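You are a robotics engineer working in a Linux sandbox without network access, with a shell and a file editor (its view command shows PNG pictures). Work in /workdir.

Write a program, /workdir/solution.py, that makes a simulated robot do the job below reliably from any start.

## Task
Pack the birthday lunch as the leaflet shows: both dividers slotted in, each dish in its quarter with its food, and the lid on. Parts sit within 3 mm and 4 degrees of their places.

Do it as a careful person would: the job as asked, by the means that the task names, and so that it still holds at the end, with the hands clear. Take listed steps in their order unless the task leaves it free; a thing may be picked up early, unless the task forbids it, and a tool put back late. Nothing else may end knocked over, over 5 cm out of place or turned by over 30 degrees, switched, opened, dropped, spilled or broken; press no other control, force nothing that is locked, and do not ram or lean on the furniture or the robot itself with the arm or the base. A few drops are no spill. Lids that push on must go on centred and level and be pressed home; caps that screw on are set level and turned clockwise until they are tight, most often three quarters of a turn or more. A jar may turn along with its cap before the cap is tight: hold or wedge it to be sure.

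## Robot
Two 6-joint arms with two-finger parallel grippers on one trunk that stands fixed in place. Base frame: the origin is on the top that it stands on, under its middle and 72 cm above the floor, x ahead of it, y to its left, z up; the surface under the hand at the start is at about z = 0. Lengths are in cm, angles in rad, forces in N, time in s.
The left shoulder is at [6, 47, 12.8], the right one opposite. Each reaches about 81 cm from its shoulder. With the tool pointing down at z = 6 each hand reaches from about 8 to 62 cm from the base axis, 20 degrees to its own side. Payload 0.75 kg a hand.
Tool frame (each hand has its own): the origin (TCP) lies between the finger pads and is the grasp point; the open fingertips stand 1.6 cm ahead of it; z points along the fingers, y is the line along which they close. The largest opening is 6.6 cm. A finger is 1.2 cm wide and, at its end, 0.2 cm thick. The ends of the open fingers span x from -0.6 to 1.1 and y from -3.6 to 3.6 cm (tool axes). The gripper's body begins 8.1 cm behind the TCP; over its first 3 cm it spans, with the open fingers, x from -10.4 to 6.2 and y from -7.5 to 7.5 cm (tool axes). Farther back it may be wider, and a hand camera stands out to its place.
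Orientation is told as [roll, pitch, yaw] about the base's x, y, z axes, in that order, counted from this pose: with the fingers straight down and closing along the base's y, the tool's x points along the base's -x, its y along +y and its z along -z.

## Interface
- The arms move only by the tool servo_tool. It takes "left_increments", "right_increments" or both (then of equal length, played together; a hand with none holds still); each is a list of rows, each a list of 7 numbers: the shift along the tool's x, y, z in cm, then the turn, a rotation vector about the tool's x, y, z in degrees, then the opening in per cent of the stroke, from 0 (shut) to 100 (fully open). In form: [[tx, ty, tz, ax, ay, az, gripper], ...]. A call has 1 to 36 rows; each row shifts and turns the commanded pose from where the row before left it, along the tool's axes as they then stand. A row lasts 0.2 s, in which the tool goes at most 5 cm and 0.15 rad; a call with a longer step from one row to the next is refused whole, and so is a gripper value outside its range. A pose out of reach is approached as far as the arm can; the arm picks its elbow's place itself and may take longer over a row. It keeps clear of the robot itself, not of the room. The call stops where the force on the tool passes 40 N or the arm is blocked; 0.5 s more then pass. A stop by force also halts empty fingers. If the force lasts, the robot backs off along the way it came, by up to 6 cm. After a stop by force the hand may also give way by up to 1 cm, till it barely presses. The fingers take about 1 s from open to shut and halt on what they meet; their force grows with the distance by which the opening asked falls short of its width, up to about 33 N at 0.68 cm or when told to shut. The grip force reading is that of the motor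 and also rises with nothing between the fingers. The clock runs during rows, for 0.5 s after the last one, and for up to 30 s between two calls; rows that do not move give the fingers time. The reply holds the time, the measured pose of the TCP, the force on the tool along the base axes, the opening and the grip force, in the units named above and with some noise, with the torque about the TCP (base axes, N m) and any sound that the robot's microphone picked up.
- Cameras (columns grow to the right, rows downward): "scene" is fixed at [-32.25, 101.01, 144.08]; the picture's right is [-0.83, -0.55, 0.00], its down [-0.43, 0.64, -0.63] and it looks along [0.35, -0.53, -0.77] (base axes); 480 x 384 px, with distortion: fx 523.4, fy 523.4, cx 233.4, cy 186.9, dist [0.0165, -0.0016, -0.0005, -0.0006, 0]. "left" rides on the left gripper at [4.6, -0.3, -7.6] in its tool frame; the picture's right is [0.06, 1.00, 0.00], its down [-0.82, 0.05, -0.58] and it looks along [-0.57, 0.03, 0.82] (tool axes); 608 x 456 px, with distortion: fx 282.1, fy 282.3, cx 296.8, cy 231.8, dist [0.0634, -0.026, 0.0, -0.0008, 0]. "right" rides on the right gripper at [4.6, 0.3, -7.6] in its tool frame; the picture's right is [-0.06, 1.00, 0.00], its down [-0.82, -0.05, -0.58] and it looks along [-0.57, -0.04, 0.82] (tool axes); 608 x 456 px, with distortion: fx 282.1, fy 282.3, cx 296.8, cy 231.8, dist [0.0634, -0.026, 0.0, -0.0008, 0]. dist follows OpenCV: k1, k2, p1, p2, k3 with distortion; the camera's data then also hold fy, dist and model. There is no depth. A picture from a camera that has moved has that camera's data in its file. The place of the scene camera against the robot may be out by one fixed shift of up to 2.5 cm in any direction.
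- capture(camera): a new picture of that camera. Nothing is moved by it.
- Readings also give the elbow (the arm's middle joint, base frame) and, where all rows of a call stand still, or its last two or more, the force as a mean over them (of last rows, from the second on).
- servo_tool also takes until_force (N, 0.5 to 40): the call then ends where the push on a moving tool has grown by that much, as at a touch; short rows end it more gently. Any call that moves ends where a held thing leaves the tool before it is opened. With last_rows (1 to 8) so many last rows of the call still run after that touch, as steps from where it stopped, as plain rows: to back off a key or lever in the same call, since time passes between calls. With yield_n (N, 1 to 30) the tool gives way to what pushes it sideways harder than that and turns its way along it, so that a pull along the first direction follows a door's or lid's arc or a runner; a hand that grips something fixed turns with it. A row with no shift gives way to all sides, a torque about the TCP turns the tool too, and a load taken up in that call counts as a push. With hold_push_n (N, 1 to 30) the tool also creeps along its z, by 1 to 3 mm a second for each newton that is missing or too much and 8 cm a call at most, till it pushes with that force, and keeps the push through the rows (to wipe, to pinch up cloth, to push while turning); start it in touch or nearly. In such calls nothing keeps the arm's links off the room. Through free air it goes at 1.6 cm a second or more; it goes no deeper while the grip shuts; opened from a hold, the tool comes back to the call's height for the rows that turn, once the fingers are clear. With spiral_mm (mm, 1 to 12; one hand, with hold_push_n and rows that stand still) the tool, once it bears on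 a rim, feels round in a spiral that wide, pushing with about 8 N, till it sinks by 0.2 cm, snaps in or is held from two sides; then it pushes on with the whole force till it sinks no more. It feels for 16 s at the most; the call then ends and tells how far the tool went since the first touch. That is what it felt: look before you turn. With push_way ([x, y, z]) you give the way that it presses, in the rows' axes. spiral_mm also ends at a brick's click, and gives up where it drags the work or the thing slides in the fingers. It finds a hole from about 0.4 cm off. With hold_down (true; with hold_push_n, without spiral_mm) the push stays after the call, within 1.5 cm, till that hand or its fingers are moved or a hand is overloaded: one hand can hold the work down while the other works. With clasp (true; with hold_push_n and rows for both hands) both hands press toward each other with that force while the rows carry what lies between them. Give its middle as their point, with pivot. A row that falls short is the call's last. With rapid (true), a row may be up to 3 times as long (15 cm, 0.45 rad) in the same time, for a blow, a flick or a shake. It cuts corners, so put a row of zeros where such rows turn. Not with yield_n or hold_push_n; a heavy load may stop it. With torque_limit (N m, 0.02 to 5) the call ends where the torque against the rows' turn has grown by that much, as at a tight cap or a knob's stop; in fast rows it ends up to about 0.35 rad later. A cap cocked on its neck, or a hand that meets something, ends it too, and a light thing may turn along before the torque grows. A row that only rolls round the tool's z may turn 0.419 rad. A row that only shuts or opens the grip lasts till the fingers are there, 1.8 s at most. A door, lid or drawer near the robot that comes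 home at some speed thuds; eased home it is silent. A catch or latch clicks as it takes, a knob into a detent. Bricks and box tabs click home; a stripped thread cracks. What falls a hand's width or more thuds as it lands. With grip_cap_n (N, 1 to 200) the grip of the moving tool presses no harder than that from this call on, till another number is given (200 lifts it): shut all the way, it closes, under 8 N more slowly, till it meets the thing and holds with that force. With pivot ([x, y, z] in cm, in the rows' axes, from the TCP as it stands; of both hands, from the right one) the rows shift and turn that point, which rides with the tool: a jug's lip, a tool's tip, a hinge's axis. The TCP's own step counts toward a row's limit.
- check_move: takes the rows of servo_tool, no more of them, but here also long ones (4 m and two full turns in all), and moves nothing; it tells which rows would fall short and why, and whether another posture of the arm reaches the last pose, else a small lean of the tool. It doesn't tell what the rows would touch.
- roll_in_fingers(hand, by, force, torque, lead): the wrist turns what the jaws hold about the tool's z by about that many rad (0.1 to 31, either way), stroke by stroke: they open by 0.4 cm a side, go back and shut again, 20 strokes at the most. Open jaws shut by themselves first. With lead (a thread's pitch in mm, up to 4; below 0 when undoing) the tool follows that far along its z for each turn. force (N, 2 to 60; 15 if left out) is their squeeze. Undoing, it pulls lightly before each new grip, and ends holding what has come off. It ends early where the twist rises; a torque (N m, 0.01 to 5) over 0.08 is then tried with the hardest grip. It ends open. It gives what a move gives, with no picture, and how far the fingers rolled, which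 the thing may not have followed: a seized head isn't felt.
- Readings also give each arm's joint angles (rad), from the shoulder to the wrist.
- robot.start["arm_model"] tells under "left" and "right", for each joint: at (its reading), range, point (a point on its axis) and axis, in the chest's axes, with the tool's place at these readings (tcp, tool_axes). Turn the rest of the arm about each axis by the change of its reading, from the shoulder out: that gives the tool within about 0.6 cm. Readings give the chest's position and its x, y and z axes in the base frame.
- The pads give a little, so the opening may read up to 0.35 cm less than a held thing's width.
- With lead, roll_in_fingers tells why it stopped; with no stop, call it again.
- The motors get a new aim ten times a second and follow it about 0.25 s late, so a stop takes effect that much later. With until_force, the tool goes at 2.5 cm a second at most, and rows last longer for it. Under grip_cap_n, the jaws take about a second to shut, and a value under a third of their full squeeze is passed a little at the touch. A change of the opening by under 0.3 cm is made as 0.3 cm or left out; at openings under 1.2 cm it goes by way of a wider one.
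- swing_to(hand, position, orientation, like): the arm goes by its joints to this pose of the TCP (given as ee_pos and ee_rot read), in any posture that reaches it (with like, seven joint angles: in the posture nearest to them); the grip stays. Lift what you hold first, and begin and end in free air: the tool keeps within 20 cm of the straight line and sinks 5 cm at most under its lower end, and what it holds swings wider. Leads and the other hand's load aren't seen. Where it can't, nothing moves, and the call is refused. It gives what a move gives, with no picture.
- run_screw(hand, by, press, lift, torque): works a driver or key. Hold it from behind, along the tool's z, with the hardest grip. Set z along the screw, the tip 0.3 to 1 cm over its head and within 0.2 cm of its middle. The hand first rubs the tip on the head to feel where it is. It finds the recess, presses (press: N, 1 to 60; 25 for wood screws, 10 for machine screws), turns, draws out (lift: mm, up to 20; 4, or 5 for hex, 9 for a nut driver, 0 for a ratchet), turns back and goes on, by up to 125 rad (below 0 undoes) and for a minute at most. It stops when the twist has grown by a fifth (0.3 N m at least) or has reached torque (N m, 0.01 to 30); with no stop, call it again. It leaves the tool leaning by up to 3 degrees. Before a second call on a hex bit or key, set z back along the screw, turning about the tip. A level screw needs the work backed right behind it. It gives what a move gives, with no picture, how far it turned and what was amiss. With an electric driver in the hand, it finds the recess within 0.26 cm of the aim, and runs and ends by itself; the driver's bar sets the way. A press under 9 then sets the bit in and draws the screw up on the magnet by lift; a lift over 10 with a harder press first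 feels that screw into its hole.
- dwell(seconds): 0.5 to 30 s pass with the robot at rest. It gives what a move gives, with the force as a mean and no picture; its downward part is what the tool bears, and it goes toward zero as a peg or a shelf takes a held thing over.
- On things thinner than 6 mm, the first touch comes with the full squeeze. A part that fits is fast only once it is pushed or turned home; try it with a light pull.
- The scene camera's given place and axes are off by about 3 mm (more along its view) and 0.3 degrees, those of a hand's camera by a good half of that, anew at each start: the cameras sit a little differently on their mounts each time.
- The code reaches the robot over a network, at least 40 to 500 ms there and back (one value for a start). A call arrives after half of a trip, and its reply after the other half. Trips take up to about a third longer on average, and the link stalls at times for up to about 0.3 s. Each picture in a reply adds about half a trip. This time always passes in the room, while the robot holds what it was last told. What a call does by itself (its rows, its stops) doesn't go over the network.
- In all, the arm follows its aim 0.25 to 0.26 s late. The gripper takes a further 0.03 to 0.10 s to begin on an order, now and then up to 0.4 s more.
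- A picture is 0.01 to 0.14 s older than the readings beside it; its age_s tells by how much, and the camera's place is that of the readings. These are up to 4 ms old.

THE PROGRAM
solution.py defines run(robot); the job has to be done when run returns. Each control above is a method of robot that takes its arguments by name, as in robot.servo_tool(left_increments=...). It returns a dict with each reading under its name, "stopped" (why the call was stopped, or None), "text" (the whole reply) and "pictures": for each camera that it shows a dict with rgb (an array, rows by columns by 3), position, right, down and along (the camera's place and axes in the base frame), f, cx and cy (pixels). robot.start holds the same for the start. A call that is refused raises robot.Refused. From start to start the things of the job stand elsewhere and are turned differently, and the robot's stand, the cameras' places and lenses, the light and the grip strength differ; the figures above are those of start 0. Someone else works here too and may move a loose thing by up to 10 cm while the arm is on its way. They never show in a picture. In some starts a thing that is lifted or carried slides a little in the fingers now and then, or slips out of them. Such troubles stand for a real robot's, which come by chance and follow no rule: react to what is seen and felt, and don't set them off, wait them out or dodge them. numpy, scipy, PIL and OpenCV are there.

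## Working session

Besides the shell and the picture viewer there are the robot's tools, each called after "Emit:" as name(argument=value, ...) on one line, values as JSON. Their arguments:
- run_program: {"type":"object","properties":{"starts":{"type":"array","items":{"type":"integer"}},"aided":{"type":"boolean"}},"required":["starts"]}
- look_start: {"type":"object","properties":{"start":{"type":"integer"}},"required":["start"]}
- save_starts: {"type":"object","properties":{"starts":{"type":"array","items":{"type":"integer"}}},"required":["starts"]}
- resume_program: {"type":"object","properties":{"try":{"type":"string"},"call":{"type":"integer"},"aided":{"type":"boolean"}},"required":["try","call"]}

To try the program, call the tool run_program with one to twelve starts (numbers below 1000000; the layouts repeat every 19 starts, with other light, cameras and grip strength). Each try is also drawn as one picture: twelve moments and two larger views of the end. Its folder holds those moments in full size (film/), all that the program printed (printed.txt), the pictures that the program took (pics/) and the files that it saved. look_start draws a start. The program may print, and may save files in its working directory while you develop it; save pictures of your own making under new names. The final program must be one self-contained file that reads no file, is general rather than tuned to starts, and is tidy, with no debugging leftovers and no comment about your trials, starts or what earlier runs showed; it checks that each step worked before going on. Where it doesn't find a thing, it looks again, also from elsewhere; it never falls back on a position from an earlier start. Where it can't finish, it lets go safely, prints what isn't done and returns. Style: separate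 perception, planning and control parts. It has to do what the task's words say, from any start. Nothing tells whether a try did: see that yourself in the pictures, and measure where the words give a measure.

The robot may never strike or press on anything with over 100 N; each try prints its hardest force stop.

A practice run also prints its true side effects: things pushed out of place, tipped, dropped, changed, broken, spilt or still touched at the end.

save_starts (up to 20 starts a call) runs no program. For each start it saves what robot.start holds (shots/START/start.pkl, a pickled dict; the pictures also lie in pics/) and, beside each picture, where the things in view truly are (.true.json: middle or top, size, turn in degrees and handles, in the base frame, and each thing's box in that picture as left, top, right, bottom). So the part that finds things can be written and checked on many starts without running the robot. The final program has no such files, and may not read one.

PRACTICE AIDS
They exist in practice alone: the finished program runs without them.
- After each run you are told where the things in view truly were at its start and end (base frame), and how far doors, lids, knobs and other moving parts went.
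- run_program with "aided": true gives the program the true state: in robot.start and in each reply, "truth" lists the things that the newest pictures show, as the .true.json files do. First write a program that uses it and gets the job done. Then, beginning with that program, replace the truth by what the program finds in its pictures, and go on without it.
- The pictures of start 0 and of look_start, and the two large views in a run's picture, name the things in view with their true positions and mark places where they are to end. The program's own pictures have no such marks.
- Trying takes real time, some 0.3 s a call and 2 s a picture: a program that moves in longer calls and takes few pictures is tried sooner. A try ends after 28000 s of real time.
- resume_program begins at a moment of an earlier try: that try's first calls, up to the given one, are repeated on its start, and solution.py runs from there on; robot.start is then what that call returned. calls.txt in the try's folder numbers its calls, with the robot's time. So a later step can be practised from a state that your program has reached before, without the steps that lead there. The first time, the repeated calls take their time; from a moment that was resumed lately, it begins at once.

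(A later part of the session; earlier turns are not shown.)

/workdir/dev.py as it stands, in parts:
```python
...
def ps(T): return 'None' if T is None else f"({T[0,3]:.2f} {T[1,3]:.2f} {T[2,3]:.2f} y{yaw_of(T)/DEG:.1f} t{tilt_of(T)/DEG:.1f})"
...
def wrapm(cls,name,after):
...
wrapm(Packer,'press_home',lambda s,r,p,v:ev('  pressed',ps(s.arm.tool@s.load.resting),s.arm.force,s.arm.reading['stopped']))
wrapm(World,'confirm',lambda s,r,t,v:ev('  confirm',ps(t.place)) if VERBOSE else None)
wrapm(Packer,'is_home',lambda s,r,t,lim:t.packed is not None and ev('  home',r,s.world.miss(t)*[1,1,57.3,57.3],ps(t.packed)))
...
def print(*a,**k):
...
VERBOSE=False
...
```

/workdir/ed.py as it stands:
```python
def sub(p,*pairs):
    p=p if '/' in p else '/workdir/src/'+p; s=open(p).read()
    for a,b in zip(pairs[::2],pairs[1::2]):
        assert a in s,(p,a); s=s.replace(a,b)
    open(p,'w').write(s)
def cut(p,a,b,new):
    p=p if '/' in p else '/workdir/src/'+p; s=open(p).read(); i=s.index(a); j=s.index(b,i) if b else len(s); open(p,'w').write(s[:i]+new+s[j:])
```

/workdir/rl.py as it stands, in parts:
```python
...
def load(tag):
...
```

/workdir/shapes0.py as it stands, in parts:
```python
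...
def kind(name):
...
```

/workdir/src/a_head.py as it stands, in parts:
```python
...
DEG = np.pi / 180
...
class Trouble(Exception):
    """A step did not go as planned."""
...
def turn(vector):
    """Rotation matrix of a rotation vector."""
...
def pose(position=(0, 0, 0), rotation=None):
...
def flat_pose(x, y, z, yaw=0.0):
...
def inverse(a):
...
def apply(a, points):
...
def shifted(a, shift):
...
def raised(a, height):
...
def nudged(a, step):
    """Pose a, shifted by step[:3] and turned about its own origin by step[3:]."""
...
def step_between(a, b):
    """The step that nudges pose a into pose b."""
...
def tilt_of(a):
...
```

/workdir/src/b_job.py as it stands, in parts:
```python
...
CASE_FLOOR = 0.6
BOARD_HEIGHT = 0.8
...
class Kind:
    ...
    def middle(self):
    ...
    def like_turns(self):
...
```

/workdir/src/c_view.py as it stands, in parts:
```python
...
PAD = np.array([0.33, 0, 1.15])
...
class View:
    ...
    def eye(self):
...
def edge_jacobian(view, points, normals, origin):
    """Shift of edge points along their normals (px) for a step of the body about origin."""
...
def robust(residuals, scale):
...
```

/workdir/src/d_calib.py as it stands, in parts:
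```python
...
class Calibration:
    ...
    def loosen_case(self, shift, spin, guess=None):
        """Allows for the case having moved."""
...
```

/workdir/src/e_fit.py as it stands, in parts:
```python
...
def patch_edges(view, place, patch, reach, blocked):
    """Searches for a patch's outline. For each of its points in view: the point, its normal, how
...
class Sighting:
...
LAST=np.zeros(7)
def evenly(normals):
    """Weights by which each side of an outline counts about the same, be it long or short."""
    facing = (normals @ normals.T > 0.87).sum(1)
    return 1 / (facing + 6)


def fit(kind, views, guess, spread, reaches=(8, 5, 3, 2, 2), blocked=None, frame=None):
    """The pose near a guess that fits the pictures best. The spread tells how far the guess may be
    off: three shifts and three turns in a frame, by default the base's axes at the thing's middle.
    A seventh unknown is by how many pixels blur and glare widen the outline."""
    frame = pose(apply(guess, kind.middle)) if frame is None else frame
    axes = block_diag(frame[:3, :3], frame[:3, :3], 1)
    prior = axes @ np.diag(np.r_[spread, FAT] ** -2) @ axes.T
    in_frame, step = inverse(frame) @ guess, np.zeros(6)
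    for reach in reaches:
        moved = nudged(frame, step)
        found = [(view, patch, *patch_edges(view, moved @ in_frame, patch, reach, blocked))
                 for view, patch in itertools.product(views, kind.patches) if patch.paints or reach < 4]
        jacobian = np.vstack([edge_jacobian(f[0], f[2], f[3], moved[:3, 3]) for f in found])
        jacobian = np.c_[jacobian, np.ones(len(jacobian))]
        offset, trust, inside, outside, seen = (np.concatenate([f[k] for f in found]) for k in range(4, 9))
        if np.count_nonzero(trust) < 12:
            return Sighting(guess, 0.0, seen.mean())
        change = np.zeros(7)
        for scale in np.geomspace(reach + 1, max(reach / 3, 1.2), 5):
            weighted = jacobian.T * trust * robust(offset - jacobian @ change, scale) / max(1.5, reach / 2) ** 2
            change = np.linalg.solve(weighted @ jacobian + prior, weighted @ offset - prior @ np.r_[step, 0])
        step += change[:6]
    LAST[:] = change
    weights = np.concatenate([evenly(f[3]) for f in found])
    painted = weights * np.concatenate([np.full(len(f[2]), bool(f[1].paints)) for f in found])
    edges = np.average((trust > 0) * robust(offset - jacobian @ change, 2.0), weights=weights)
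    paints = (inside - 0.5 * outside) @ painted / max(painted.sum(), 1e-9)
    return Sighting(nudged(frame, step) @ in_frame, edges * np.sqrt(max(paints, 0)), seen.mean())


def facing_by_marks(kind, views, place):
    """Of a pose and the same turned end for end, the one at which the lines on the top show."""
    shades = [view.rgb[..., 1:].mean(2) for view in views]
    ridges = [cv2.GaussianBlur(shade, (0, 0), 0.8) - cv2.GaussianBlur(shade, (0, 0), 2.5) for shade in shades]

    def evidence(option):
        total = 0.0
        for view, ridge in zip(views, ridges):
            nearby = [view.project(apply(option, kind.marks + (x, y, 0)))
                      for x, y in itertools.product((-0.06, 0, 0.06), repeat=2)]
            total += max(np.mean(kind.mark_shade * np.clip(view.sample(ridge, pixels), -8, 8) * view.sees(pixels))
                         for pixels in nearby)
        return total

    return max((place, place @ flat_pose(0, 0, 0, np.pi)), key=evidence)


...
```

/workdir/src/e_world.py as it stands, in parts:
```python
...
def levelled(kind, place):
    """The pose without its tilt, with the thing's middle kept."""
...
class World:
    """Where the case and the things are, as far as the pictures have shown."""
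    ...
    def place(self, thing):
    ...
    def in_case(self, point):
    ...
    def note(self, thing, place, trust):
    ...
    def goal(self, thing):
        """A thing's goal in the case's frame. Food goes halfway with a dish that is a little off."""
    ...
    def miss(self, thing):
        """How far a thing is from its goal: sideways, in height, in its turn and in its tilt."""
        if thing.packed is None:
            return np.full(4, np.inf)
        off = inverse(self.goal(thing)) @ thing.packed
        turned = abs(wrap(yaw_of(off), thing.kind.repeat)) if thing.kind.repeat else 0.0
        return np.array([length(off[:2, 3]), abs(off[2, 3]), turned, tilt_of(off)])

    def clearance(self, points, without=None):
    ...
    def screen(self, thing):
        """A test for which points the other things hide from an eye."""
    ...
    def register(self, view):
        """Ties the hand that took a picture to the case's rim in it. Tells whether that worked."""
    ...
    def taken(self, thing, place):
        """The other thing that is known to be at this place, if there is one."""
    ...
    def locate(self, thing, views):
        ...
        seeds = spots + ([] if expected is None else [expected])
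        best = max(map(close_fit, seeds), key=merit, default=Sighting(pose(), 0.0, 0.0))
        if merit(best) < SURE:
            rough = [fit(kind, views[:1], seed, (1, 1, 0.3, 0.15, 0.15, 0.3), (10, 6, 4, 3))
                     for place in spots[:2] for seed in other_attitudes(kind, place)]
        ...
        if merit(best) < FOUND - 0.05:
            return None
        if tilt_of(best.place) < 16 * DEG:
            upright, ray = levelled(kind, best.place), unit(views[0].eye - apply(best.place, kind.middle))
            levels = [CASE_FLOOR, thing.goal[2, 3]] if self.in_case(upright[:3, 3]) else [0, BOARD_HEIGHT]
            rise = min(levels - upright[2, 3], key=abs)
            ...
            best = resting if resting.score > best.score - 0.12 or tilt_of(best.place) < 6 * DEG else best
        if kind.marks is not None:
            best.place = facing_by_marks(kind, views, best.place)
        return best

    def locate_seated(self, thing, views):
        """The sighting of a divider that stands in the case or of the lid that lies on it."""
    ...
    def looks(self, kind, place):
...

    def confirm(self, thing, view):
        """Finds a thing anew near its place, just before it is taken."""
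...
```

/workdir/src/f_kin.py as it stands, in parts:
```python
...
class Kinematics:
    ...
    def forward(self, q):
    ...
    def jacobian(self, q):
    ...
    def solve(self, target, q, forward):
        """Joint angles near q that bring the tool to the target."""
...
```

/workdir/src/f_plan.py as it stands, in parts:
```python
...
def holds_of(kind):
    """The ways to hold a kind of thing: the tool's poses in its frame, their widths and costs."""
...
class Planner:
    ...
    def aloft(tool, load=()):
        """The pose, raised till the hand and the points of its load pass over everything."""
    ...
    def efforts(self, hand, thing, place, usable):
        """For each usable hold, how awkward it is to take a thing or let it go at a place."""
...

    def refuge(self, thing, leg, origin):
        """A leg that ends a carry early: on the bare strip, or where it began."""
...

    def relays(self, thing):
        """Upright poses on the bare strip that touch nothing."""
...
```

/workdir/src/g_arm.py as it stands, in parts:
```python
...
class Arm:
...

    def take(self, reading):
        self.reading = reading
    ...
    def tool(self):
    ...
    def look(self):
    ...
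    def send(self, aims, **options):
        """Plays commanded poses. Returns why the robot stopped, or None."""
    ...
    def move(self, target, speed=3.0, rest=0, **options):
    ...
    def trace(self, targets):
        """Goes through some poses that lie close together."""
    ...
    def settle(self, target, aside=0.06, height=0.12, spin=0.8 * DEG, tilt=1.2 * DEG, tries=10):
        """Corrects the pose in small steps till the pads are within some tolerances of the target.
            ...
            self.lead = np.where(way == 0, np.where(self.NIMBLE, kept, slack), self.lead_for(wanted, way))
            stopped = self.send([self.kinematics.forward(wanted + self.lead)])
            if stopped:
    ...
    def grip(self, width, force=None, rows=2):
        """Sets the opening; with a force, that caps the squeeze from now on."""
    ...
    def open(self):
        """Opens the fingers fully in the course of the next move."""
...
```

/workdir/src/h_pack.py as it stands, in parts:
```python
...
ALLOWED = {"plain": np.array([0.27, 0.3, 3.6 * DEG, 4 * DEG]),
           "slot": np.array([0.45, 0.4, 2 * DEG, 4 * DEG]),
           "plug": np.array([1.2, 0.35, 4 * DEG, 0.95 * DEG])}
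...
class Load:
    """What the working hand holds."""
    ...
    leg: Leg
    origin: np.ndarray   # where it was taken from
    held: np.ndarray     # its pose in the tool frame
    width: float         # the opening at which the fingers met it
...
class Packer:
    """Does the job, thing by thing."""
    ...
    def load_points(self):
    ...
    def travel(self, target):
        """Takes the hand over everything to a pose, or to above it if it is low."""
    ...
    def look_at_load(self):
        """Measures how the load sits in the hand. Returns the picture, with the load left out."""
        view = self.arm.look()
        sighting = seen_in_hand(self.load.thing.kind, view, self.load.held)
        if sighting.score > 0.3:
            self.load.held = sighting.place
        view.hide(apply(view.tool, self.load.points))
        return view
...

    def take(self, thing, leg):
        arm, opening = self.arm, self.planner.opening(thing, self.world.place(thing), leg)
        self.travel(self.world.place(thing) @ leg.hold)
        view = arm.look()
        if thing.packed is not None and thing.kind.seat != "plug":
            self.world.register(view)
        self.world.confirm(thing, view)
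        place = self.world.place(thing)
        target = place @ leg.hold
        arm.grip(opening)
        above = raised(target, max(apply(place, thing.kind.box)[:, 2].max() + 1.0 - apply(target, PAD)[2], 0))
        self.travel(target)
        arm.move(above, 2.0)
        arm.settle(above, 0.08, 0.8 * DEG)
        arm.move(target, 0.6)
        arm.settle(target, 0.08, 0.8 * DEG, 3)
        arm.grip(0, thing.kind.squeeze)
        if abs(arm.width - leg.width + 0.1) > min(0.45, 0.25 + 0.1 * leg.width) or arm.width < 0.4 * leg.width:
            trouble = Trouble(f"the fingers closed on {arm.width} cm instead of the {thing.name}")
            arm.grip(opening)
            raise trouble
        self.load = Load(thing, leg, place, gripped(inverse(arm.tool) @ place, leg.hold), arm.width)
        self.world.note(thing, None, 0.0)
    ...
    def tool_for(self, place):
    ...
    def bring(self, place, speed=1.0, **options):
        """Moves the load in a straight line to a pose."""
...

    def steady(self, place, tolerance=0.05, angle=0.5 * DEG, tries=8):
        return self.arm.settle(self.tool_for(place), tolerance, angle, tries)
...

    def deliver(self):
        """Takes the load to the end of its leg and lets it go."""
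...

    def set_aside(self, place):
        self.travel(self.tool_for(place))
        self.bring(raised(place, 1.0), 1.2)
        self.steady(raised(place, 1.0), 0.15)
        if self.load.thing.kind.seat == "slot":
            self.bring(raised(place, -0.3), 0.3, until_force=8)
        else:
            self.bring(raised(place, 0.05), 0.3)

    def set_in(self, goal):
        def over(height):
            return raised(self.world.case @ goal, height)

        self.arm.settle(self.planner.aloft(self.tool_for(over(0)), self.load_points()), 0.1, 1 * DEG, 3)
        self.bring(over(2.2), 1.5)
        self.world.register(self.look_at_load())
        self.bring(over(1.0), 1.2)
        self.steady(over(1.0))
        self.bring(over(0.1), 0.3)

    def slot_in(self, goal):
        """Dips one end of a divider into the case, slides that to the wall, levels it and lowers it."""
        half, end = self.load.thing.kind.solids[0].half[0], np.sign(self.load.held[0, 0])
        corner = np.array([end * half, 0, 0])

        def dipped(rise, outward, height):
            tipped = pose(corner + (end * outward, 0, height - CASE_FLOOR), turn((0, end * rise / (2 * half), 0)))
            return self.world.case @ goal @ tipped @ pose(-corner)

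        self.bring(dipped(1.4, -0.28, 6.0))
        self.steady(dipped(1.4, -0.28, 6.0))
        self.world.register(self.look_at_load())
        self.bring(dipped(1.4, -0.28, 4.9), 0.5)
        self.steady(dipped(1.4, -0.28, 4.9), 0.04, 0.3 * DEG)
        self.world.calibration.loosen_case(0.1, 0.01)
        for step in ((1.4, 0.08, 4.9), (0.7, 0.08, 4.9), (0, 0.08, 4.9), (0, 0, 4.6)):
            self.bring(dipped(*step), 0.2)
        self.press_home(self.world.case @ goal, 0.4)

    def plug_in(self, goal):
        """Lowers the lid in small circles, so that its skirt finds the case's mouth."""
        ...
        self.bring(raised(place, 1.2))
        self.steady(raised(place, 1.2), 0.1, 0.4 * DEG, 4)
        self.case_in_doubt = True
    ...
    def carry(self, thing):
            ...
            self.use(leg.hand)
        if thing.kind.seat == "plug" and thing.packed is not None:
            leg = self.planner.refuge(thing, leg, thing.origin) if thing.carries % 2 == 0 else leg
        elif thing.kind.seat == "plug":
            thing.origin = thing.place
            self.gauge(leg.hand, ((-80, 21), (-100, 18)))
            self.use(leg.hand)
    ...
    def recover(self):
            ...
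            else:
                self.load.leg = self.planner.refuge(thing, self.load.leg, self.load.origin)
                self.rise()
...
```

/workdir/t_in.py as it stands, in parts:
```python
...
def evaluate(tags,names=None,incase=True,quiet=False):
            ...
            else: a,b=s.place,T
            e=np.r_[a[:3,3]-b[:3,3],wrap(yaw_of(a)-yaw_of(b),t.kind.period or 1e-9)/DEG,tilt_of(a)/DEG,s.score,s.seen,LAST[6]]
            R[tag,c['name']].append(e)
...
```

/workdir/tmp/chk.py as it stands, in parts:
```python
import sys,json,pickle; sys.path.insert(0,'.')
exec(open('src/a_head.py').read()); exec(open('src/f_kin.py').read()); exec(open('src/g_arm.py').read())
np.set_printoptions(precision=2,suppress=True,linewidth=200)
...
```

View /workdir/tmp/m.png

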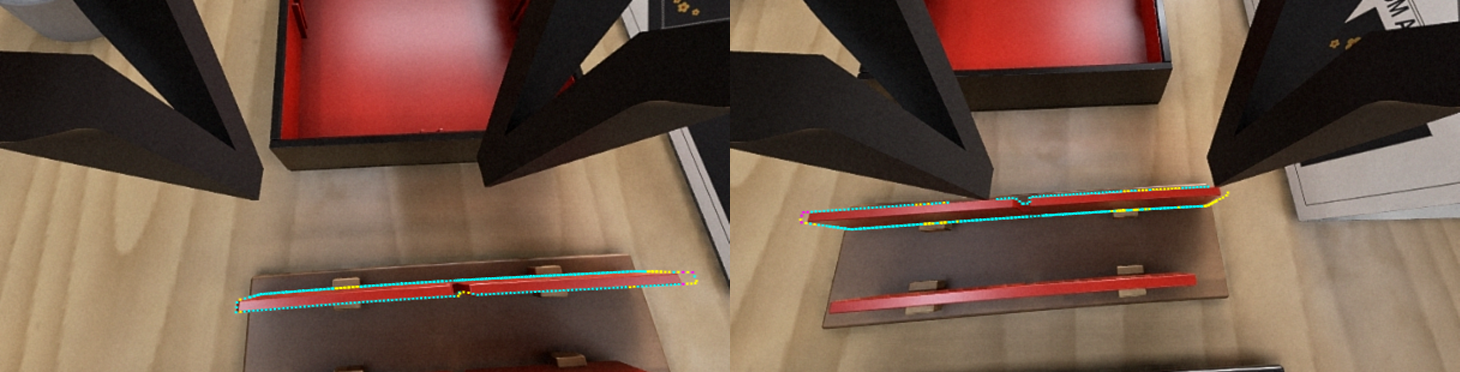

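```bash
cd /workdir && cat > tmp/e.py <<'EOF'
from ed import *
cut('e_fit.py','        change = np.zeros(7)','def facing_by_marks','''        weights, change = np.concatenate([evenly(f[3]) for f in found]), np.zeros(7)
        for scale in np.geomspace(reach + 1, max(reach / 3, 1.2), 5):
            weighted = jacobian.T * trust * weights * robust(offset - jacobian @ change, scale) / max(1.2, reach / 2.5) ** 2
            change = np.linalg.solve(weighted @ jacobian + prior, weighted @ offset - prior @ np.r_[step, 0])
        step += change[:6]
    LAST[:] = change
    painted = weights * np.concatenate([np.full(len(f[2]), bool(f[1].paints)) for f in found])
    edges = np.average((trust > 0) * robust(offset - jacobian @ change, 2.0), weights=weights)
    paints = (inside - 0.5 * outside) @ painted / max(painted.sum(), 1e-9)
    return Sighting(nudged(frame, step) @ in_frame, edges * np.sqrt(max(paints, 0)), seen.mean())


''')
sub('e_fit.py','    return 1 / (facing + 6)','    return 16 / (facing + 6)')
cut('e_world.py','        if tilt_of(best.place) < 16 * DEG:','        if kind.marks is not None','''        if tilt_of(best.place) < 16 * DEG:
            best = self.at_rest(thing, views, best)
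''')
sub('e_world.py','    def locate_seated(','''    def at_rest(self, thing, views, sighting):
        """A sighting made upright and set on one of the known levels, if the pictures allow that."""
        upright = levelled(thing.kind, sighting.place)
        ray = views[0].eye - apply(upright, thing.kind.middle)

        def on_level(level, doubt):
            seed = shifted(upright, ray * (level - upright[2, 3]) / ray[2])
            return fit(self.looks(thing.kind, seed), views, seed, (0.5, 0.5, doubt, 0.003, 0.003, 0.1),
                       (10, 6, 3, 2, 2), self.screen(thing))

        levels = {CASE_FLOOR, thing.goal[2, 3]} if self.in_case(upright[:3, 3]) else {0, BOARD_HEIGHT}
        resting = max((on_level(level, 0.02) for level in levels), key=lambda option: option.score)
        if resting.score > sighting.score - 0.12 and abs(resting.place[2, 3] - upright[2, 3]) < 1.2:
            return resting
        return on_level(upright[2, 3], 0.3) if tilt_of(sighting.place) < 6 * DEG else sighting

    def locate_seated(''')
EOF
./py tmp/e.py; cat > tmp/t.py <<'EOF'
from t_in import *
evaluate(('014_start19','014_start24'),incase=False,quiet=True)
evaluate(('014_start19','014_start24'),quiet=True)
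EOF
time ./py tmp/t.py;  grep -A9 "locate rice" runs/014_start24/events.txt | cut -c1-150 | head -24
```

```text
start19 long divider  1 mean [ 0.25 -0.06 -0.01  1.14  0.03  0.65  0.98 -0.06] sd [0. 0. 0. 0.] min 0.65
start19 short divider 2 mean [0.22 0.14 0.01 0.59 0.01 0.75 0.98 0.08] sd [0.04 0.01 0.   0.09] min 0.74
start19 pink dish     1 mean [-0.2   0.17  0.27  0.    0.03  0.83  0.82 -0.43] sd [0. 0. 0. 0.] min 0.83
start19 white dish    2 mean [-0.16  0.01  0.22  0.    0.02  0.87  0.87 -0.65] sd [0.21 0.1  0.18 0.  ] min 0.83
start19 green dish    1 mean [-0.23  0.23  0.01  1.09  0.02  0.66  0.79 -0.14] sd [0. 0. 0. 0.] min 0.66
start19 blue dish     1 mean [-0.42  0.22  0.46  0.59  0.03  0.87  0.77 -0.17] sd [0. 0. 0. 0.] min 0.87
start19 omelette      3 mean [-0.26 -0.05  0.1   1.07  0.03  0.87  0.99 -0.12] sd [0.16 0.06 0.12 0.36] min 0.85
start19 salmon        1 mean [-0.43 -0.05  0.02 -0.26  0.01  0.8   0.93  0.38] sd [0. 0. 0. 0.] min 0.8
start19 rice          1 mean [-0.47  0.09  0.08  0.64  0.04  0.76  1.    0.34] sd [0. 0. 0. 0.] min 0.76
start19 pumpkin       1 mean [-0.78 -0.16  0.34  1.27  7.94  0.62  1.    0.35] sd [0. 0. 0. 0.] min 0.62
start24 long divider  2 mean [ 0.31 -0.16  0.35 -0.03  0.05  0.7   0.98 -0.05] sd [0.09 0.01 0.33 0.6 ] min 0.67
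start24 short divider 1 mean [ 0.36 -0.12  0.02 -0.33  0.06  0.65  0.95  0.42] sd [0. 0. 0. 0.] min 0.65
start24 pink dish     1 mean [ 0.41 -0.1   0.01 -0.    0.02  0.73  0.84  0.01] sd [0. 0. 0. 0.] min 0.73
start24 white dish    2 mean [ 0.54 -0.15  0.01 -0.    0.01  0.87  0.9  -0.16] sd [0.01 0.01 0.03 0.  ] min 0.8
start24 green dish    1 mean [ 0.55 -0.18 -0.01  0.9   0.04  0.64  0.8  -0.33] sd [0. 0. 0. 0.] min 0.64
start24 blue dish     1 mean [ 0.46 -0.13  0.01 -0.06  0.02  0.84  0.77 -0.16] sd [0. 0. 0. 0.] min 0.84
start24 omelette      5 mean [ 0.47 -0.05  0.   -0.46  0.04  0.83  0.94 -0.45] sd [0.02 0.04 0.   0.55] min 0.79
start24 salmon        1 mean [ 0.51 -0.09  0.   -1.15  0.01  0.72  0.89 -0.09] sd [0. 0. 0. 0.] min 0.72
start24 rice          1 mean [ 0.49 -0.1   0.04 -0.01  0.02  0.76  1.    0.39] sd [0. 0. 0. 0.] min 0.76
start24 pumpkin       2 mean [ 0.45 -0.08  0.02 -0.21  0.02  0.67  1.   -0.3 ] sd [0.01 0.   0.   0.17] min 0.61
start24 lid           1 mean [ 0.41 -0.02  0.02 -0.07  0.08  0.62  0.73 -1.12] sd [0. 0. 0. 0.] min 0.62
start19 long divider  1 mean [-0.13  0.03  0.23  0.17  0.89  0.78  0.97 -0.05] sd [0. 0. 0. 0.] min 0.78
start19 short divider 1 mean [ 0.   -0.09  0.13  0.17  0.1   0.63  0.95  0.1 ] sd [0. 0. 0. 0.] min 0.63
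start19 pink dish     3 mean [ 0.06 -0.04  0.18 -0.    0.03  0.91  0.85 -0.58] sd [0.03 0.07 0.1  0.  ] min 0.87
start19 white dish    2 mean [0.04 0.06 0.04 0.   0.04 0.82 0.87 0.13] sd [0.03 0.04 0.   0.  ] min 0.8
start19 green dish    5 mean [0.06 0.03 0.02 0.31 0.05 0.92 0.89 0.24] sd [0.03 0.07 0.01 0.12] min 0.88
start19 blue dish     1 mean [ 0.08 -0.04  0.23  0.32  0.03  0.82  0.78 -0.63] sd [0. 0. 0. 0.] min 0.82
start19 omelette      8 mean [ 0.08 -0.03  0.02 -0.23  0.03  0.85  0.95 -0.02] sd [0.02 0.02 0.   0.4 ] min 0.8
start19 salmon        2 mean [-0.   -0.09  0.03 -0.49  0.01  0.83  0.96 -0.09] sd [0.03 0.02 0.   0.04] min 0.82
start19 rice          2 mean [ 0.08 -0.06  0.04  0.01  0.06  0.81  0.97  0.27] sd [0.   0.01 0.01 0.26] min 0.81
start19 pumpkin       3 mean [ 0.07 -0.02  0.02  0.24  0.03  0.63  0.95  0.28] sd [0.04 0.03 0.01 0.61] min 0.61
start24 long divider  2 mean [0.18 0.08 0.43 0.01 0.62 0.63 0.98 0.  ] sd [0.23 0.03 0.02 0.07] min 0.58
start24 short divider 2 mean [-0.03 -0.07  0.12  0.13  0.98  0.6   0.95  0.08] sd [0.02 0.08 0.1  0.06] min 0.58
start24 pink dish     4 mean [ 0.02 -0.05  0.08  0.    0.02  0.81  0.87 -0.01] sd [0.06 0.02 0.07 0.  ] min 0.61
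start24 white dish    2 mean [ 0.03 -0.02  0.12  0.    0.02  0.85  0.85 -0.19] sd [0.04 0.02 0.09 0.  ] min 0.8
start24 green dish    4 mean [ 0.02 -0.02  0.02  0.44  0.05  0.83  0.88  0.27] sd [0.03 0.03 0.01 0.11] min 0.8
start24 blue dish     4 mean [-0.05 -0.    0.01  0.52  0.03  0.73  0.85 -0.2 ] sd [0.01 0.03 0.01 0.09] min 0.73
start24 omelette      8 mean [ 0.02 -0.04  0.01 -0.3   0.03  0.79  0.96 -0.23] sd [0.04 0.01 0.01 0.75] min 0.71
start24 salmon        2 mean [ 0.01 -0.08  0.02 -0.69  0.01  0.69  0.94 -0.01] sd [0.   0.01 0.   0.03] min 0.65
start24 rice          9 mean [-0.01 -0.06  0.05  0.08  0.05  0.81  0.96  0.32] sd [0.02 0.04 0.01 0.22] min 0.8
start24 pumpkin       4 mean [ 0.05 -0.04  0.03 -0.3   0.02  0.6   0.95  0.31] sd [0.02 0.03 0.01 0.2 ] min 0.55
start24 lid           1 mean [-0.03  0.05  0.08 -0.14  0.29  0.7   0.73 -0.08] sd [0. 0. 0. 0.] min 0.7
885 locate rice l 0.78/1.00 (28.98 22.51 0.90 y42.0 t0.0) true(28.5 22.6 0.8 y-102.0 t0)
897   took l goal cost 2.5 pitch 12 w 3.63
898   inhand 0.62 [ 0.06  0.01  0.03 -0.12  0.04  0.39] true(28.5 22.5 7.2 y-102.0 t0) (28.94 22.45 7.27 y41.7 t0.1)
900   inhand 0.70 [-0.01 -0.    0.02 -0.11  0.2  -0.16] true(19.1 -1.6 9.8 y126.0 t0) (19.52 -1.65 9.88 y-90.2 t0.1)
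906   inhand 0.72 [ 0.01  0.   -0.03 -0.08 -0.24 -0.46] true(23.2 0.7 2.6 y126.0 t1) (23.61 0.72 2.78 y-89.5 t0.5)
920 locate rice l 0.82/0.97 (23.71 0.49 1.10 y53.9 t0.0) true(23.2 0.5 1.0 y126.0 t0)
920   home False [0.24 0.1  0.01 0.04] (-5.92 -4.90 1.10 y144.0 t0.0)
934   took l goal cost 3.8 pitch 12 w 3.59
935   inhand 0.69 [ 0.09 -0.01  0.08  0.08  0.32 -0.01] true(23.1 0.3 7.1 y126.0 t0) (23.55 0.22 7.17 y53.9 t0.4)
937   inhand 0.67 [ 0.    0.    0.02  0.03  0.04 -0.11] true(29.4 -1.3 10.0 y126.0 t0) (29.81 -1.38 10.12 y54.2 t0.2)
941   inhand 0.73 [-0.   -0.01 -0.01  0.05 -0.06 -0.04] true(23.3 0.6 3.2 y126.0 t0) (23.73 0.59 3.27 y53.9 t0.4)
957 locate rice l 0.83/0.99 (23.89 1.08 1.13 y53.0 t0.0) true(23.4 1.1 1.0 y125.0 t0)
957   home False [0.69 0.13 0.93 0.03] (-6.51 -4.71 1.13 y143.1 t0.0)
962 locate rice r 0.84/0.93 (23.88 1.07 1.11 y53.2 t0.1) true(23.4 1.1 1.0 y125.0 t0)
970   took r goal cost 5.1 pitch 0 w 3.59
971   inhand 0.64 [-0.04 -0.02  0.04  0.21 -0.22 -0.14] true(23.3 1.2 7.2 y125.0 t0) (23.72 1.17 7.23 y53.2 t0.2)
973   inhand 0.67 [ 0.01 -0.01 -0.02 -0.18  0.03  0.58] true(29.6 -3.6 10.1 y-162.0 t0) (29.97 -3.67 10.19 y125.3 t0.1)
977   inhand 0.69 [-0.   -0.   -0.   -0.01 -0.31 -0.56] true(23.5 0.4 3.2 y-161.0 t0) (23.92 0.25 3.26 y126.8 t0.2)
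986 locate rice r 0.84/0.93 (23.92 -0.01 1.08 y52.4 t0.0) true(23.5 0.0 1.0 y-164.0 t0)
986   home False [0.38 0.08 1.61 0.04] (-5.44 -4.70 1.08 y142.4 t0.0)
991 locate rice l 0.84/1.00 (23.93 -0.02 1.09 y52.2 t0.1) true(23.5 0.0 1.0 y-164.0 t0)
1007   took l goal cost 4.3 pitch 0 w 3.67
1008   inhand 0.51 [-0.06  0.02 -0.01 -0.92  0.43 -0.23] true(23.2 -0.1 6.9 y-163.0 t4) (23.65 -0.25 7.02 y52.5 t0.9)
1010   inhand 0.60 [ 0.08  0.02 -0.07 -1.23  1.61 -0.06] true(29.4 0.4 9.8 y126.0 t3) (29.86 0.30 10.03 y-18.1 t2.5)
real	0m55.948s
user	0m55.843s
sys	0m0.664s
```

```bash
cd /workdir && cat > tmp/e.py <<'EOF'
from ed import *
cut('e_fit.py','FAT=0.4','def facing_by_marks','''def evenly(normals):
    """Weights by which each side of an outline counts about the same, be it long or short."""
    facing = (normals @ normals.T > 0.87).sum(1)
    return 16 / (facing + 6)


# Further unknowns of a fit: how far two pictures disagree (x, y), and how much blur widens an outline (px).
NUISANCES = (0.04, 0.04, 0.4)


def fit(kind, views, guess, spread, reaches=(8, 5, 3, 2, 2), blocked=None, frame=None):
    """The pose near a guess that fits the pictures best. The spread tells how far the guess may be
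    off: three shifts and three turns in a frame, by default the base's axes at the thing's middle."""
    frame = pose(apply(guess, kind.middle)) if frame is None else frame
    axes = block_diag(frame[:3, :3], frame[:3, :3], np.eye(3))
    prior = axes @ np.diag(np.r_[spread, NUISANCES] ** -2) @ axes.T
    in_frame, state = inverse(frame) @ guess, np.zeros(9)
    sides = 2 * np.arange(len(views)) - len(views) + 1
    for reach in reaches:
        moved, found = nudged(frame, state[:6]), []
        for (view, side), patch in itertools.product(zip(views, sides), kind.patches):
            if patch.paints or reach < 4:
                place = shifted(moved @ in_frame, side * np.r_[state[6:8], 0])
                points, normals, *edges = patch_edges(view, place, patch, reach, blocked)
                rows = edge_jacobian(view, points, normals, moved[:3, 3])
                rows = np.c_[rows, side * rows[:, :2], np.ones(len(rows))]
                found.append((rows, evenly(normals), np.full(len(rows), bool(patch.paints)), *edges))
        jacobian, weights, painted, offset, trust, inside, outside, seen = map(np.concatenate, zip(*found))
        if np.count_nonzero(trust) < 12:
            return Sighting(guess, 0.0, seen.mean())
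        change, offset, noise = np.zeros(9), offset - state[8], max(1.2, reach / 2.5)
        for scale in np.geomspace(reach + 1, max(reach / 3, 1.2), 5):
            weighted = jacobian.T * trust * weights * robust(offset - jacobian @ change, scale) / noise ** 2
            change = np.linalg.solve(weighted @ jacobian + prior, weighted @ offset - prior @ state)
        state += change
    LAST[:] = state[2:]
    edges = np.average((trust > 0) * robust(offset - jacobian @ change, 2.0), weights=weights)
    paints = (inside - 0.5 * outside) @ (weights * painted) / max(weights @ painted, 1e-9)
    return Sighting(nudged(frame, state[:6]) @ in_frame, edges * np.sqrt(max(paints, 0)), seen.mean())
LAST=np.zeros(7)


''')
sub('e_world.py','if resting.score > sighting.score - 0.12 and','if resting.score > 0.8 * sighting.score and')
sub('/workdir/t_in.py','LAST[6]]','*LAST[4:]]')
EOF
./py tmp/e.py; cat > tmp/t.py <<'EOF'
from t_in import *
evaluate(('014_start19','014_start24'),incase=False,quiet=True)
evaluate(('014_start19','014_start24'),['dish','pump','divid'],quiet=True)
EOF
time ./py tmp/t.py | sed 's/ sd.*//'
```

```text
start19 long divider  1 mean [ 0.27 -0.07 -0.    1.14  0.09  0.74  0.98 -0.02 -0.03 -0.01]
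start19 short divider 2 mean [ 0.22  0.14  0.01  0.59  0.02  0.75  0.97 -0.    0.    0.1 ]
start19 pink dish     1 mean [-0.21  0.18  0.01  0.    0.02  0.77  0.83  0.01  0.03  0.43]
start19 white dish    2 mean [-0.15  0.01  0.02  0.    0.03  0.93  0.88 -0.01 -0.01 -0.53]
start19 green dish    1 mean [-0.23  0.16  0.    0.52  0.01  0.75  0.79  0.05  0.05 -0.06]
start19 blue dish     1 mean [-0.43  0.15  0.02  0.55  0.03  0.8   0.77  0.05  0.08  1.16]
start19 omelette      3 mean [-0.26 -0.05  0.    0.92  0.03  0.93  0.99 -0.02 -0.03 -0.43]
start19 salmon        1 mean [-0.43 -0.04  0.01 -0.16  0.01  0.94  0.93 -0.01  0.04  0.5 ]
start19 rice          1 mean [-0.48  0.09  0.    0.57  0.07  0.85  1.   -0.   -0.05  0.46]
start19 pumpkin       1 mean [-0.56  0.07  0.01  0.83  0.05  0.68  1.    0.02 -0.08  0.23]
start24 long divider  2 mean [ 0.22 -0.14  0.01  0.    0.05  0.79  0.98  0.01  0.05  0.05]
start24 short divider 1 mean [ 0.34 -0.09  0.02 -0.28  0.05  0.7   0.95 -0.   -0.04  0.34]
start24 pink dish     1 mean [ 0.42 -0.09  0.    0.    0.01  0.8   0.84 -0.01  0.03  0.1 ]
start24 white dish    2 mean [ 0.54 -0.15  0.   -0.    0.01  0.91  0.9   0.01 -0.   -0.18]
start24 green dish    1 mean [ 0.53 -0.25 -0.    0.59  0.    0.68  0.8   0.02  0.04 -0.33]
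start24 blue dish     1 mean [ 0.46 -0.13 -0.   -0.12  0.01  0.88  0.77  0.02  0.02 -0.07]
start24 omelette      5 mean [ 0.47 -0.05 -0.   -0.53  0.03  0.85  0.94 -0.03 -0.05 -1.58]
start24 salmon        1 mean [ 0.51 -0.09  0.   -1.11  0.01  0.73  0.89 -0.    0.01 -0.09]
start24 rice          1 mean [ 0.48 -0.09  0.   -0.01  0.07  0.8   1.   -0.01  0.03  0.43]
start24 pumpkin       2 mean [ 0.45 -0.08  0.   -0.08  0.03  0.7   0.99 -0.04 -0.09 -0.96]
start24 lid           1 mean [ 0.41 -0.03  0.02 -0.1   0.14  0.65  0.73 -0.03  0.   -1.03]
start19 long divider  1 mean [-0.11  0.02 -0.06  0.15  0.22  0.84  0.97  0.03  0.   -0.1 ]
start19 short divider 1 mean [-0.02 -0.07 -0.02  0.03  0.97  0.67  0.95  0.03 -0.    0.09]
start19 pink dish     3 mean [ 0.06 -0.04  0.01 -0.    0.02  0.95  0.86  0.02 -0.    0.31]
start19 white dish    2 mean [0.04 0.07 0.01 0.   0.02 0.93 0.86 0.04 0.   0.38]
start19 green dish    5 mean [0.06 0.03 0.01 0.31 0.04 0.94 0.89 0.   0.01 0.29]
start19 blue dish     1 mean [ 0.07 -0.02  0.02  0.5   0.04  0.81  0.78 -0.05 -0.05  0.44]
start19 pumpkin       3 mean [ 0.07 -0.01  0.    0.52  0.04  0.66  0.95  0.01 -0.01  0.18]
start24 long divider  2 mean [ 0.18  0.09  0.58  0.    0.65  0.72  0.99  0.01  0.   -0.06]
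start24 short divider 2 mean [-0.   -0.06  0.46 -0.04  0.57  0.72  0.95 -0.01 -0.01  0.13]
start24 pink dish     4 mean [ 0.   -0.06  0.01  0.    0.02  0.94  0.87  0.04  0.01  0.31]
start24 white dish    2 mean [ 0.03 -0.03  0.01  0.    0.03  0.97  0.85  0.05  0.01  0.47]
start24 green dish    4 mean [ 0.01 -0.02  0.01  0.49  0.07  0.84  0.88 -0.    0.01  0.29]
start24 blue dish     4 mean [-0.06 -0.   -0.01  0.53  0.04  0.79  0.84 -0.01 -0.03 -0.23]
start24 pumpkin       4 mean [ 0.05 -0.04  0.    0.02  0.01  0.63  0.95 -0.01 -0.01  0.24]
real	0m35.428s
user	0m35.200s
sys	0m0.524s
```

```bash
cd /workdir && grep -B8 -A4 "closed on" runs/014_start24/events.txt | cut -c1-170; n=$(grep "closed on" runs/014_start24/events.txt | cut -d' ' -f1); sed -n "$((n-14)),$((n+1))p" runs/014_start24/texts.txt | cut -c1-170
```

```text
615   inhand 0.86 [-0.   -0.07 -0.08 -0.24 -1.2   1.41] true(30.4 2.5 6.9 y-91.0 t10) (30.66 2.42 7.68 y-91.4 t9.4)
621   inhand 0.90 [-0.01 -0.01 -0.01  0.36  0.11 -0.08] true(32.7 0.4 1.6 y-90.0 t10) (32.90 0.31 2.32 y-89.8 t9.4)
629 locate blue dish l 0.76/0.77 (33.10 0.33 0.66 y90.4 t0.0) true(32.6 0.3 0.6 y-90.0 t0)
629   home True [0.22 0.06 0.57 0.03] (-5.75 4.51 0.66 y-179.4 t0.0)
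633 locate omelette l 0.84/1.00 (15.74 19.20 -0.00 y-82.8 t0.1) true(15.3 19.2 0.0 y-83.0 t0)
643   took l relay cost 5.9 pitch 0 w 2.65
644   inhand 0.64 [-0.06  0.01  0.05 -0.2   0.09 -0.13] true(15.3 19.5 7.3 y-83.0 t0) (15.81 19.45 7.31 y-82.7 t0.7)
658 locate omelette r 0.88/1.00 (11.19 0.06 -0.01 y-89.9 t0.0) true(10.7 0.1 0.0 y-90.0 t0)
671 !! omelette: the fingers closed on 0.0 cm instead of the omelette
676 locate omelette r 0.78/0.73 (13.07 7.30 -0.00 y-90.2 t0.0) true(12.6 7.4 0.0 y-90.0 t0)
676 !! omelette: the omelette lies elsewhere than it was seen
680 locate omelette r 0.73/0.95 (13.09 7.32 -0.03 y-91.1 t0.0) true(12.6 7.4 0.0 y-90.0 t0)
689   took r goal cost 1.7 pitch 0 w 2.61
657 servo_tool right t=878.5 pos=[11.97, -3.25, 8.83] F=[0.5, 3.3, -0.2] w=6.55 ff=0.0 | right joints allow a turn about the tool's z of: [1.745, -4.189] stops so far: 2,
658 capture right t=None pos=None F=None w=None ff=None | taken
659 servo_tool right t=880.5 pos=[11.15, -0.08, 8.7] F=[-0.3, -2.7, 0.3] w=6.55 ff=0.1 | right joints allow a turn about the tool's z of: [1.571, -4.363] stops so far: 2,
660 capture right t=None pos=None F=None w=None ff=None | taken
661 servo_tool right t=882.0 pos=[11.17, -0.06, 8.71] F=[-0.9, -1.4, -0.6] w=4.49 ff=0.1 | right joints allow a turn about the tool's z of: [1.571, -4.363] stops so far: 
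662 servo_tool right t=883.0 pos=[11.26, -0.23, 8.63] F=[1.1, 3.5, -0.7] w=4.49 ff=0.0 | right joints allow a turn about the tool's z of: [1.571, -4.363] stops so far: 2,
663 servo_tool right t=884.3 pos=[11.32, -0.46, 4.15] F=[0.2, 0.3, 1.5] w=4.49 ff=0.1 | right joints allow a turn about the tool's z of: [1.571, -4.363] stops so far: 2, 
664 servo_tool right t=885.2 pos=[11.3, -0.49, 4.17] F=[-0.2, -2.1, 0.2] w=4.49 ff=0.1 | right joints allow a turn about the tool's z of: [1.571, -4.363] stops so far: 2,
665 servo_tool right t=886.0 pos=[11.28, -0.45, 4.26] F=[0.3, 2.2, -1.8] w=4.49 ff=0.0 | right joints allow a turn about the tool's z of: [1.571, -4.363] stops so far: 2,
666 servo_tool right t=887.3 pos=[11.19, -0.58, 2.75] F=[-0.2, 0.9, 1.7] w=4.49 ff=0.0 | right joints allow a turn about the tool's z of: [1.571, -4.363] stops so far: 2,
667 servo_tool right t=888.2 pos=[11.18, -0.59, 2.65] F=[-0.8, -2.5, 1.0] w=4.49 ff=0.1 | right joints allow a turn about the tool's z of: [1.571, -4.363] stops so far: 2
668 servo_tool right t=889.2 pos=[11.22, -0.34, 2.78] F=[-0.3, -1.7, 0.4] w=4.49 ff=0.1 | right joints allow a turn about the tool's z of: [1.571, -4.363] stops so far: 2
669 servo_tool right t=890.1 pos=[11.24, -0.47, 2.84] F=[0.4, 4.0, -1.3] w=4.49 ff=0.1 | right joints allow a turn about the tool's z of: [1.571, -4.363] stops so far: 2,
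670 servo_tool right t=893.6 pos=[11.25, -0.45, 2.88] F=[0.5, 1.7, -1.5] w=0.0 ff=25.5 | right joints allow a turn about the tool's z of: [1.571, -4.363] stops so far: 2,
671 servo_tool right t=895.2 pos=[11.26, -0.51, 2.94] F=[0.0, 1.3, -0.6] w=4.45 ff=0.0 | right joints allow a turn about the tool's z of: [1.571, -4.363] stops so far: 2,
672 servo_tool right t=896.5 pos=[11.16, -0.72, 8.56] F=[0.9, 0.4, -1.8] w=4.45 ff=0.0 | right joints allow a turn about the tool's z of: [1.571, -4.363] stops so far: 2,
```

```bash
cd /workdir && cat > tmp/t.py <<'EOF'
from rl import *
for tag in ('014_start19','014_start24'):
  L=load(tag); prev={}
  for n,l in L.items():
    cur={}
    for t in l['truth']: cur.setdefault(t['name'],[]).append(np.array(t['centre']))
    if tag[-2:]=='24' and 650<n<680: print(n,cur.get('omelette slice'),l['tool'][:3,3])
EOF
./py tmp/t.py; grep -n -i "moved\|someone\|slip\|slid" runs/01[4-9]*/printed.txt runs/014_start24/texts.txt | cut -c1-300 | head; ls runs/014_start24
```

```text
656 [array([16.4, 36.3,  1.2]), array([10.7,  0.1,  1.2])] [15.25  2.89  8.57]
658 [array([16.4, 36.3,  1.2]), array([10.7,  0.1,  1.2])] [12.36 -2.94  8.85]
660 [array([16.4, 36.3,  1.2]), array([10.7,  0.1,  1.2])] [11.51  0.41  8.91]
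674 [array([16.4, 36.3,  1.2]), array([12.6,  7.4,  1.2])] [11.52  4.25  8.79]
676 [array([16.4, 36.3,  1.2]), array([12.6,  7.4,  1.2])] [13.4  -1.79  8.73]
678 [array([16.4, 36.3,  1.2]), array([12.6,  7.4,  1.2])] [17.82  6.28  8.91]
calls.txt
events.txt
film
film.png
log.pkl
pics
printed.txt
solution.py
texts.txt
```

```bash
cd /workdir && cat > tmp/e.py <<'EOF'
from ed import *
sub('h_pack.py',
'"slot": np.array([0.45, 0.4, 2 * DEG, 4 * DEG])','"slot": np.array([0.45, 1.1, 2 * DEG, 4 * DEG])',
'''    origin: np.ndarray   # where it was taken from
''','',
'''        sighting = seen_in_hand(self.load.thing.kind, view, self.load.held)
        if sighting.score > 0.3:
            self.load.held = sighting.place
''','''        if self.load.thing.kind.seat != "slot":
            sighting = seen_in_hand(self.load.thing.kind, view, self.load.held)
            self.load.held = sighting.place if sighting.score > 0.3 else self.load.held
''',
'''        if thing.kind.seat == "plug" and thing.packed is not None:
            leg = self.planner.refuge(thing, leg, thing.origin) if thing.carries % 2 == 0 else leg
        elif thing.kind.seat == "plug":
            thing.origin = thing.place
''','''        if thing.packed is None:
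            thing.origin = thing.place
        if thing.kind.seat == "plug" and thing.packed is not None:
            leg = self.planner.refuge(thing, leg) if thing.carries % 2 == 0 else leg
        elif thing.kind.seat == "plug":
''',
'self.planner.refuge(thing, self.load.leg, self.load.origin)','self.planner.refuge(thing, self.load.leg)')
cut('h_pack.py','    def take(self','        arm.grip(0, thing.kind.squeeze)','''    def take(self, thing, leg):
        arm, opening = self.arm, self.planner.opening(thing, self.world.place(thing), leg)

        def over_it():
            place = self.world.place(thing)
            return raised(place @ leg.hold, apply(place, thing.kind.box)[:, 2].max() + 1.1 - apply(place @ leg.hold, PAD)[2])

        self.travel(over_it())
        view = arm.look()
        if thing.packed is not None and thing.kind.seat != "plug":
            self.world.register(view)
        self.world.confirm(thing, view, 0.6)
        arm.grip(opening)
        arm.move(self.planner.aloft(over_it()))
        arm.move(over_it(), 2.0)
        arm.settle(over_it(), 0.12, 0.25, tries=5)
        self.world.confirm(thing, arm.look(), 0.08)
        place = self.world.place(thing)
        arm.move(place @ leg.hold, 0.6)
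        arm.settle(place @ leg.hold, 0.12, 0.15, tries=4)
''')
sub('h_pack.py','Load(thing, leg, place, gripped','Load(thing, leg, gripped')
cut('h_pack.py','    def steady(','    def deliver','''    def steady(self, place, **tolerances):
        return self.arm.settle(self.tool_for(place), **tolerances)

    def press_home(self, place, speed):
        """Lowers the load to a pose till it bears on something, and checks that it got there."""
        if not self.bring(raised(place, -1.0), speed, until_force=12):
            raise Trouble(f"the {self.load.thing.name} met nothing to bear on")
        if (self.arm.tool @ self.load.resting)[2, 3] > place[2, 3] + 0.45:
            raise Trouble(f"the {self.load.thing.name} did not go all the way down")

''')
cut('h_pack.py','    def set_aside(','    def plug_in','''    def set_aside(self, place):
        self.travel(self.tool_for(place))
        self.bring(raised(place, 2.2), 1.5)
        self.steady(raised(place, 2.2), aside=0.12, height=0.2, tries=5)
        if self.load.thing.kind.seat == "plain":
            self.bring(raised(place, 0.05), 0.5)
        else:
            self.press_home(place, 0.4)

    def set_in(self, goal):
        def over(height):
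            return raised(self.world.case @ goal, height)

        self.arm.settle(self.planner.aloft(self.tool_for(over(0)), self.load_points()), 0.15, 0.4, tries=3)
        self.bring(over(2.2), 1.5)
        self.world.register(self.look_at_load())
        self.bring(over(0.15), 0.6)
        self.steady(over(0.15), tries=15)

    def slot_in(self, goal):
        """Dips one end of a divider into the case, slides that to the wall, levels it, and lowers it
        with a slight sway, so that both ends find their slots."""
        half, end = self.load.thing.kind.solids[0].half[0], np.sign(self.load.held[0, 0])
        corner = np.array([end * half, 0, 0])

        def dipped(rise, outward, height, aside=0.0):
            tipped = pose(corner + (end * outward, aside, height - CASE_FLOOR), turn((0, end * rise / (2 * half), 0)))
            return self.world.case @ goal @ tipped @ pose(-corner)

        self.bring(dipped(1.4, -0.45, 6.1))
        self.steady(dipped(1.4, -0.45, 6.1), aside=0.15, height=0.2, tries=4)
        self.world.register(self.look_at_load())
        self.bring(dipped(1.4, -0.45, 5.05), 0.5)
        self.steady(dipped(1.4, -0.45, 5.05), aside=0.08, spin=0.4 * DEG, tilt=0.7 * DEG)
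        self.world.calibration.loosen_case(0.2, 0.015)
        for step in ((1.4, 0.2, 5.05), (0, 0.2, 5.05)):
            self.bring(dipped(*step), 0.15)
        self.arm.trace([self.tool_for(dipped(0, 0.05, 5.05 - share, 0.25 * np.sin(6 * np.pi * share)))
                        for share in np.linspace(0, 1, 25)])
        self.press_home(self.world.case @ goal, 0.4)

''')
sub('h_pack.py','self.steady(raised(place, 1.2), 0.1, 0.4 * DEG, 4)','self.steady(raised(place, 1.2), aside=0.1, spin=0.4 * DEG, tilt=0.7 * DEG)')
cut('f_plan.py','    def refuge(','    def relays','''    def refuge(self, thing, leg):
        """A leg that ends a carry early: on the bare strip, or where the thing lay before."""
        same = np.abs(holds_of(thing.kind)[0] - leg.hold).max((1, 2)) < 1e-6
        spots = [(relay @ flat_pose(0, 0, 0, yaw), 1) for relay in self.relays(thing) for yaw in thing.kind.like_turns[:5]]
        spots.append((thing.origin, 50 * (tilt_of(thing.origin) > 6 * DEG)))
        costs = [self.efforts(leg.hand, thing, spot, same).min() + extra for spot, extra in spots]
        order = np.argsort(costs + 3 * np.random.default_rng(thing.tries).random(len(costs)) * (not leg.to_goal))
        return replace(leg, end=spots[order[0]][0] if np.isfinite(min(costs)) else thing.origin, to_goal=False)

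''')
cut('e_world.py','    def confirm(',None,'''    def confirm(self, thing, view, doubt):
        """Finds a thing anew near its place, just before it is taken. A divider's ends are out of sight then."""
        place = self.place(thing)
        spread = (0.01 if thing.kind.seat == "slot" else doubt, doubt, 0.03, 0.005, 0.005, doubt / 8)
        sighting = fit(self.looks(thing.kind, place), [view], place, spread, (14, 8, 5, 3, 2, 2), self.screen(thing),
                       place @ pose(thing.kind.middle))
        if sighting.score < 0.5 * thing.trust:
            raise Trouble(f"the {thing.name} is no longer where it was")
        self.note(thing, sighting.place, thing.trust)
        return sighting


def seen_in_hand(kind, view, held):
    """A held thing's sighting in the tool frame, from a picture and the pose that it is thought to have."""
    spread = (0.2, 0.06, 0.06, 0.1 if kind.grips[0].lean else 0.012, 0.012, 0.03)
    sighting = fit(kind, [view], view.tool @ held, spread, (18, 10, 6, 4, 3, 2, 2), frame=view.tool @ pose(PAD))
    return replace(sighting, place=inverse(view.tool) @ sighting.place)


''')
sub('g_arm.py','stopped = self.send([self.kinematics.forward(wanted + self.lead)])','stopped = self.send([self.kinematics.forward(wanted + self.lead)] * 2)')
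sub('/workdir/dev.py',"wrapm(World,'confirm',lambda s,r,t,v:ev('  confirm',ps(t.place)) if VERBOSE else None)",
"""_cf=World.confirm
def _confirm(s,t,v,d):
    a=s.place(t); r=_cf(s,t,v,d); ev('  confirm',f'{r.score:.2f}/{r.seen:.2f}',(step_between(a,t.place)*[1,1,1,57.3,57.3,57.3])[[0,1,2,5]])
World.confirm=_confirm
_st=Packer.steady
def _steady(s,p,**k):
    n=PX.n; r=_st(s,p,**k)
    if not r or k.get('tries',10)>=10: ev('  steady',r,PX.n-n,step_between(p,s.arm.tool@s.load.resting)*[1,1,1,57.3,57.3,57.3])
Packer.steady=_steady""")
EOF
./py tmp/e.py; ./build.sh dev.py; ./py -c "import solution" && rm -f events.txt
cat > sm.py <<'EOF'
# compact summary of runs: sm.py <run prefix> [full]
import sys,glob,re
for d in sorted(glob.glob(f'/workdir/runs/{sys.argv[1]}*')):
    ev=open(d+'/events.txt').read().split('\n'); out=[]; last=None; seq=''
    for l in ev:
        m=re.match(r'(\d+) (locate|seated) (.*?) [lr] ',l)
        if m and m[3]!=last: last=m[3]; seq+=f" |{m[1]} {last.split()[0][:5]} "
        m=re.match(r'\d+ +took (\w) (\w+)',l)
        if m: seq+=m[1].upper() if m[2]=='goal' else m[1]
        m=re.match(r'\d+ +home (\w+) \[(.*?)\]',l)
        if m: v=[float(x) for x in m[2].split()]; seq+=f"{'' if m[1]=='True' else 'x'}({100*v[0]:.0f}{','+format(v[2],'.1f') if v[2]>1.5 else ''})"
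        if '!!' in l or 'Error' in l: out.append(l[:150]); seq+='!'
    print(d.split('/')[-1],seq); print('   '+'\n   '.join(out[:12])) if out else None
EOF
```

```text
(no output)
```

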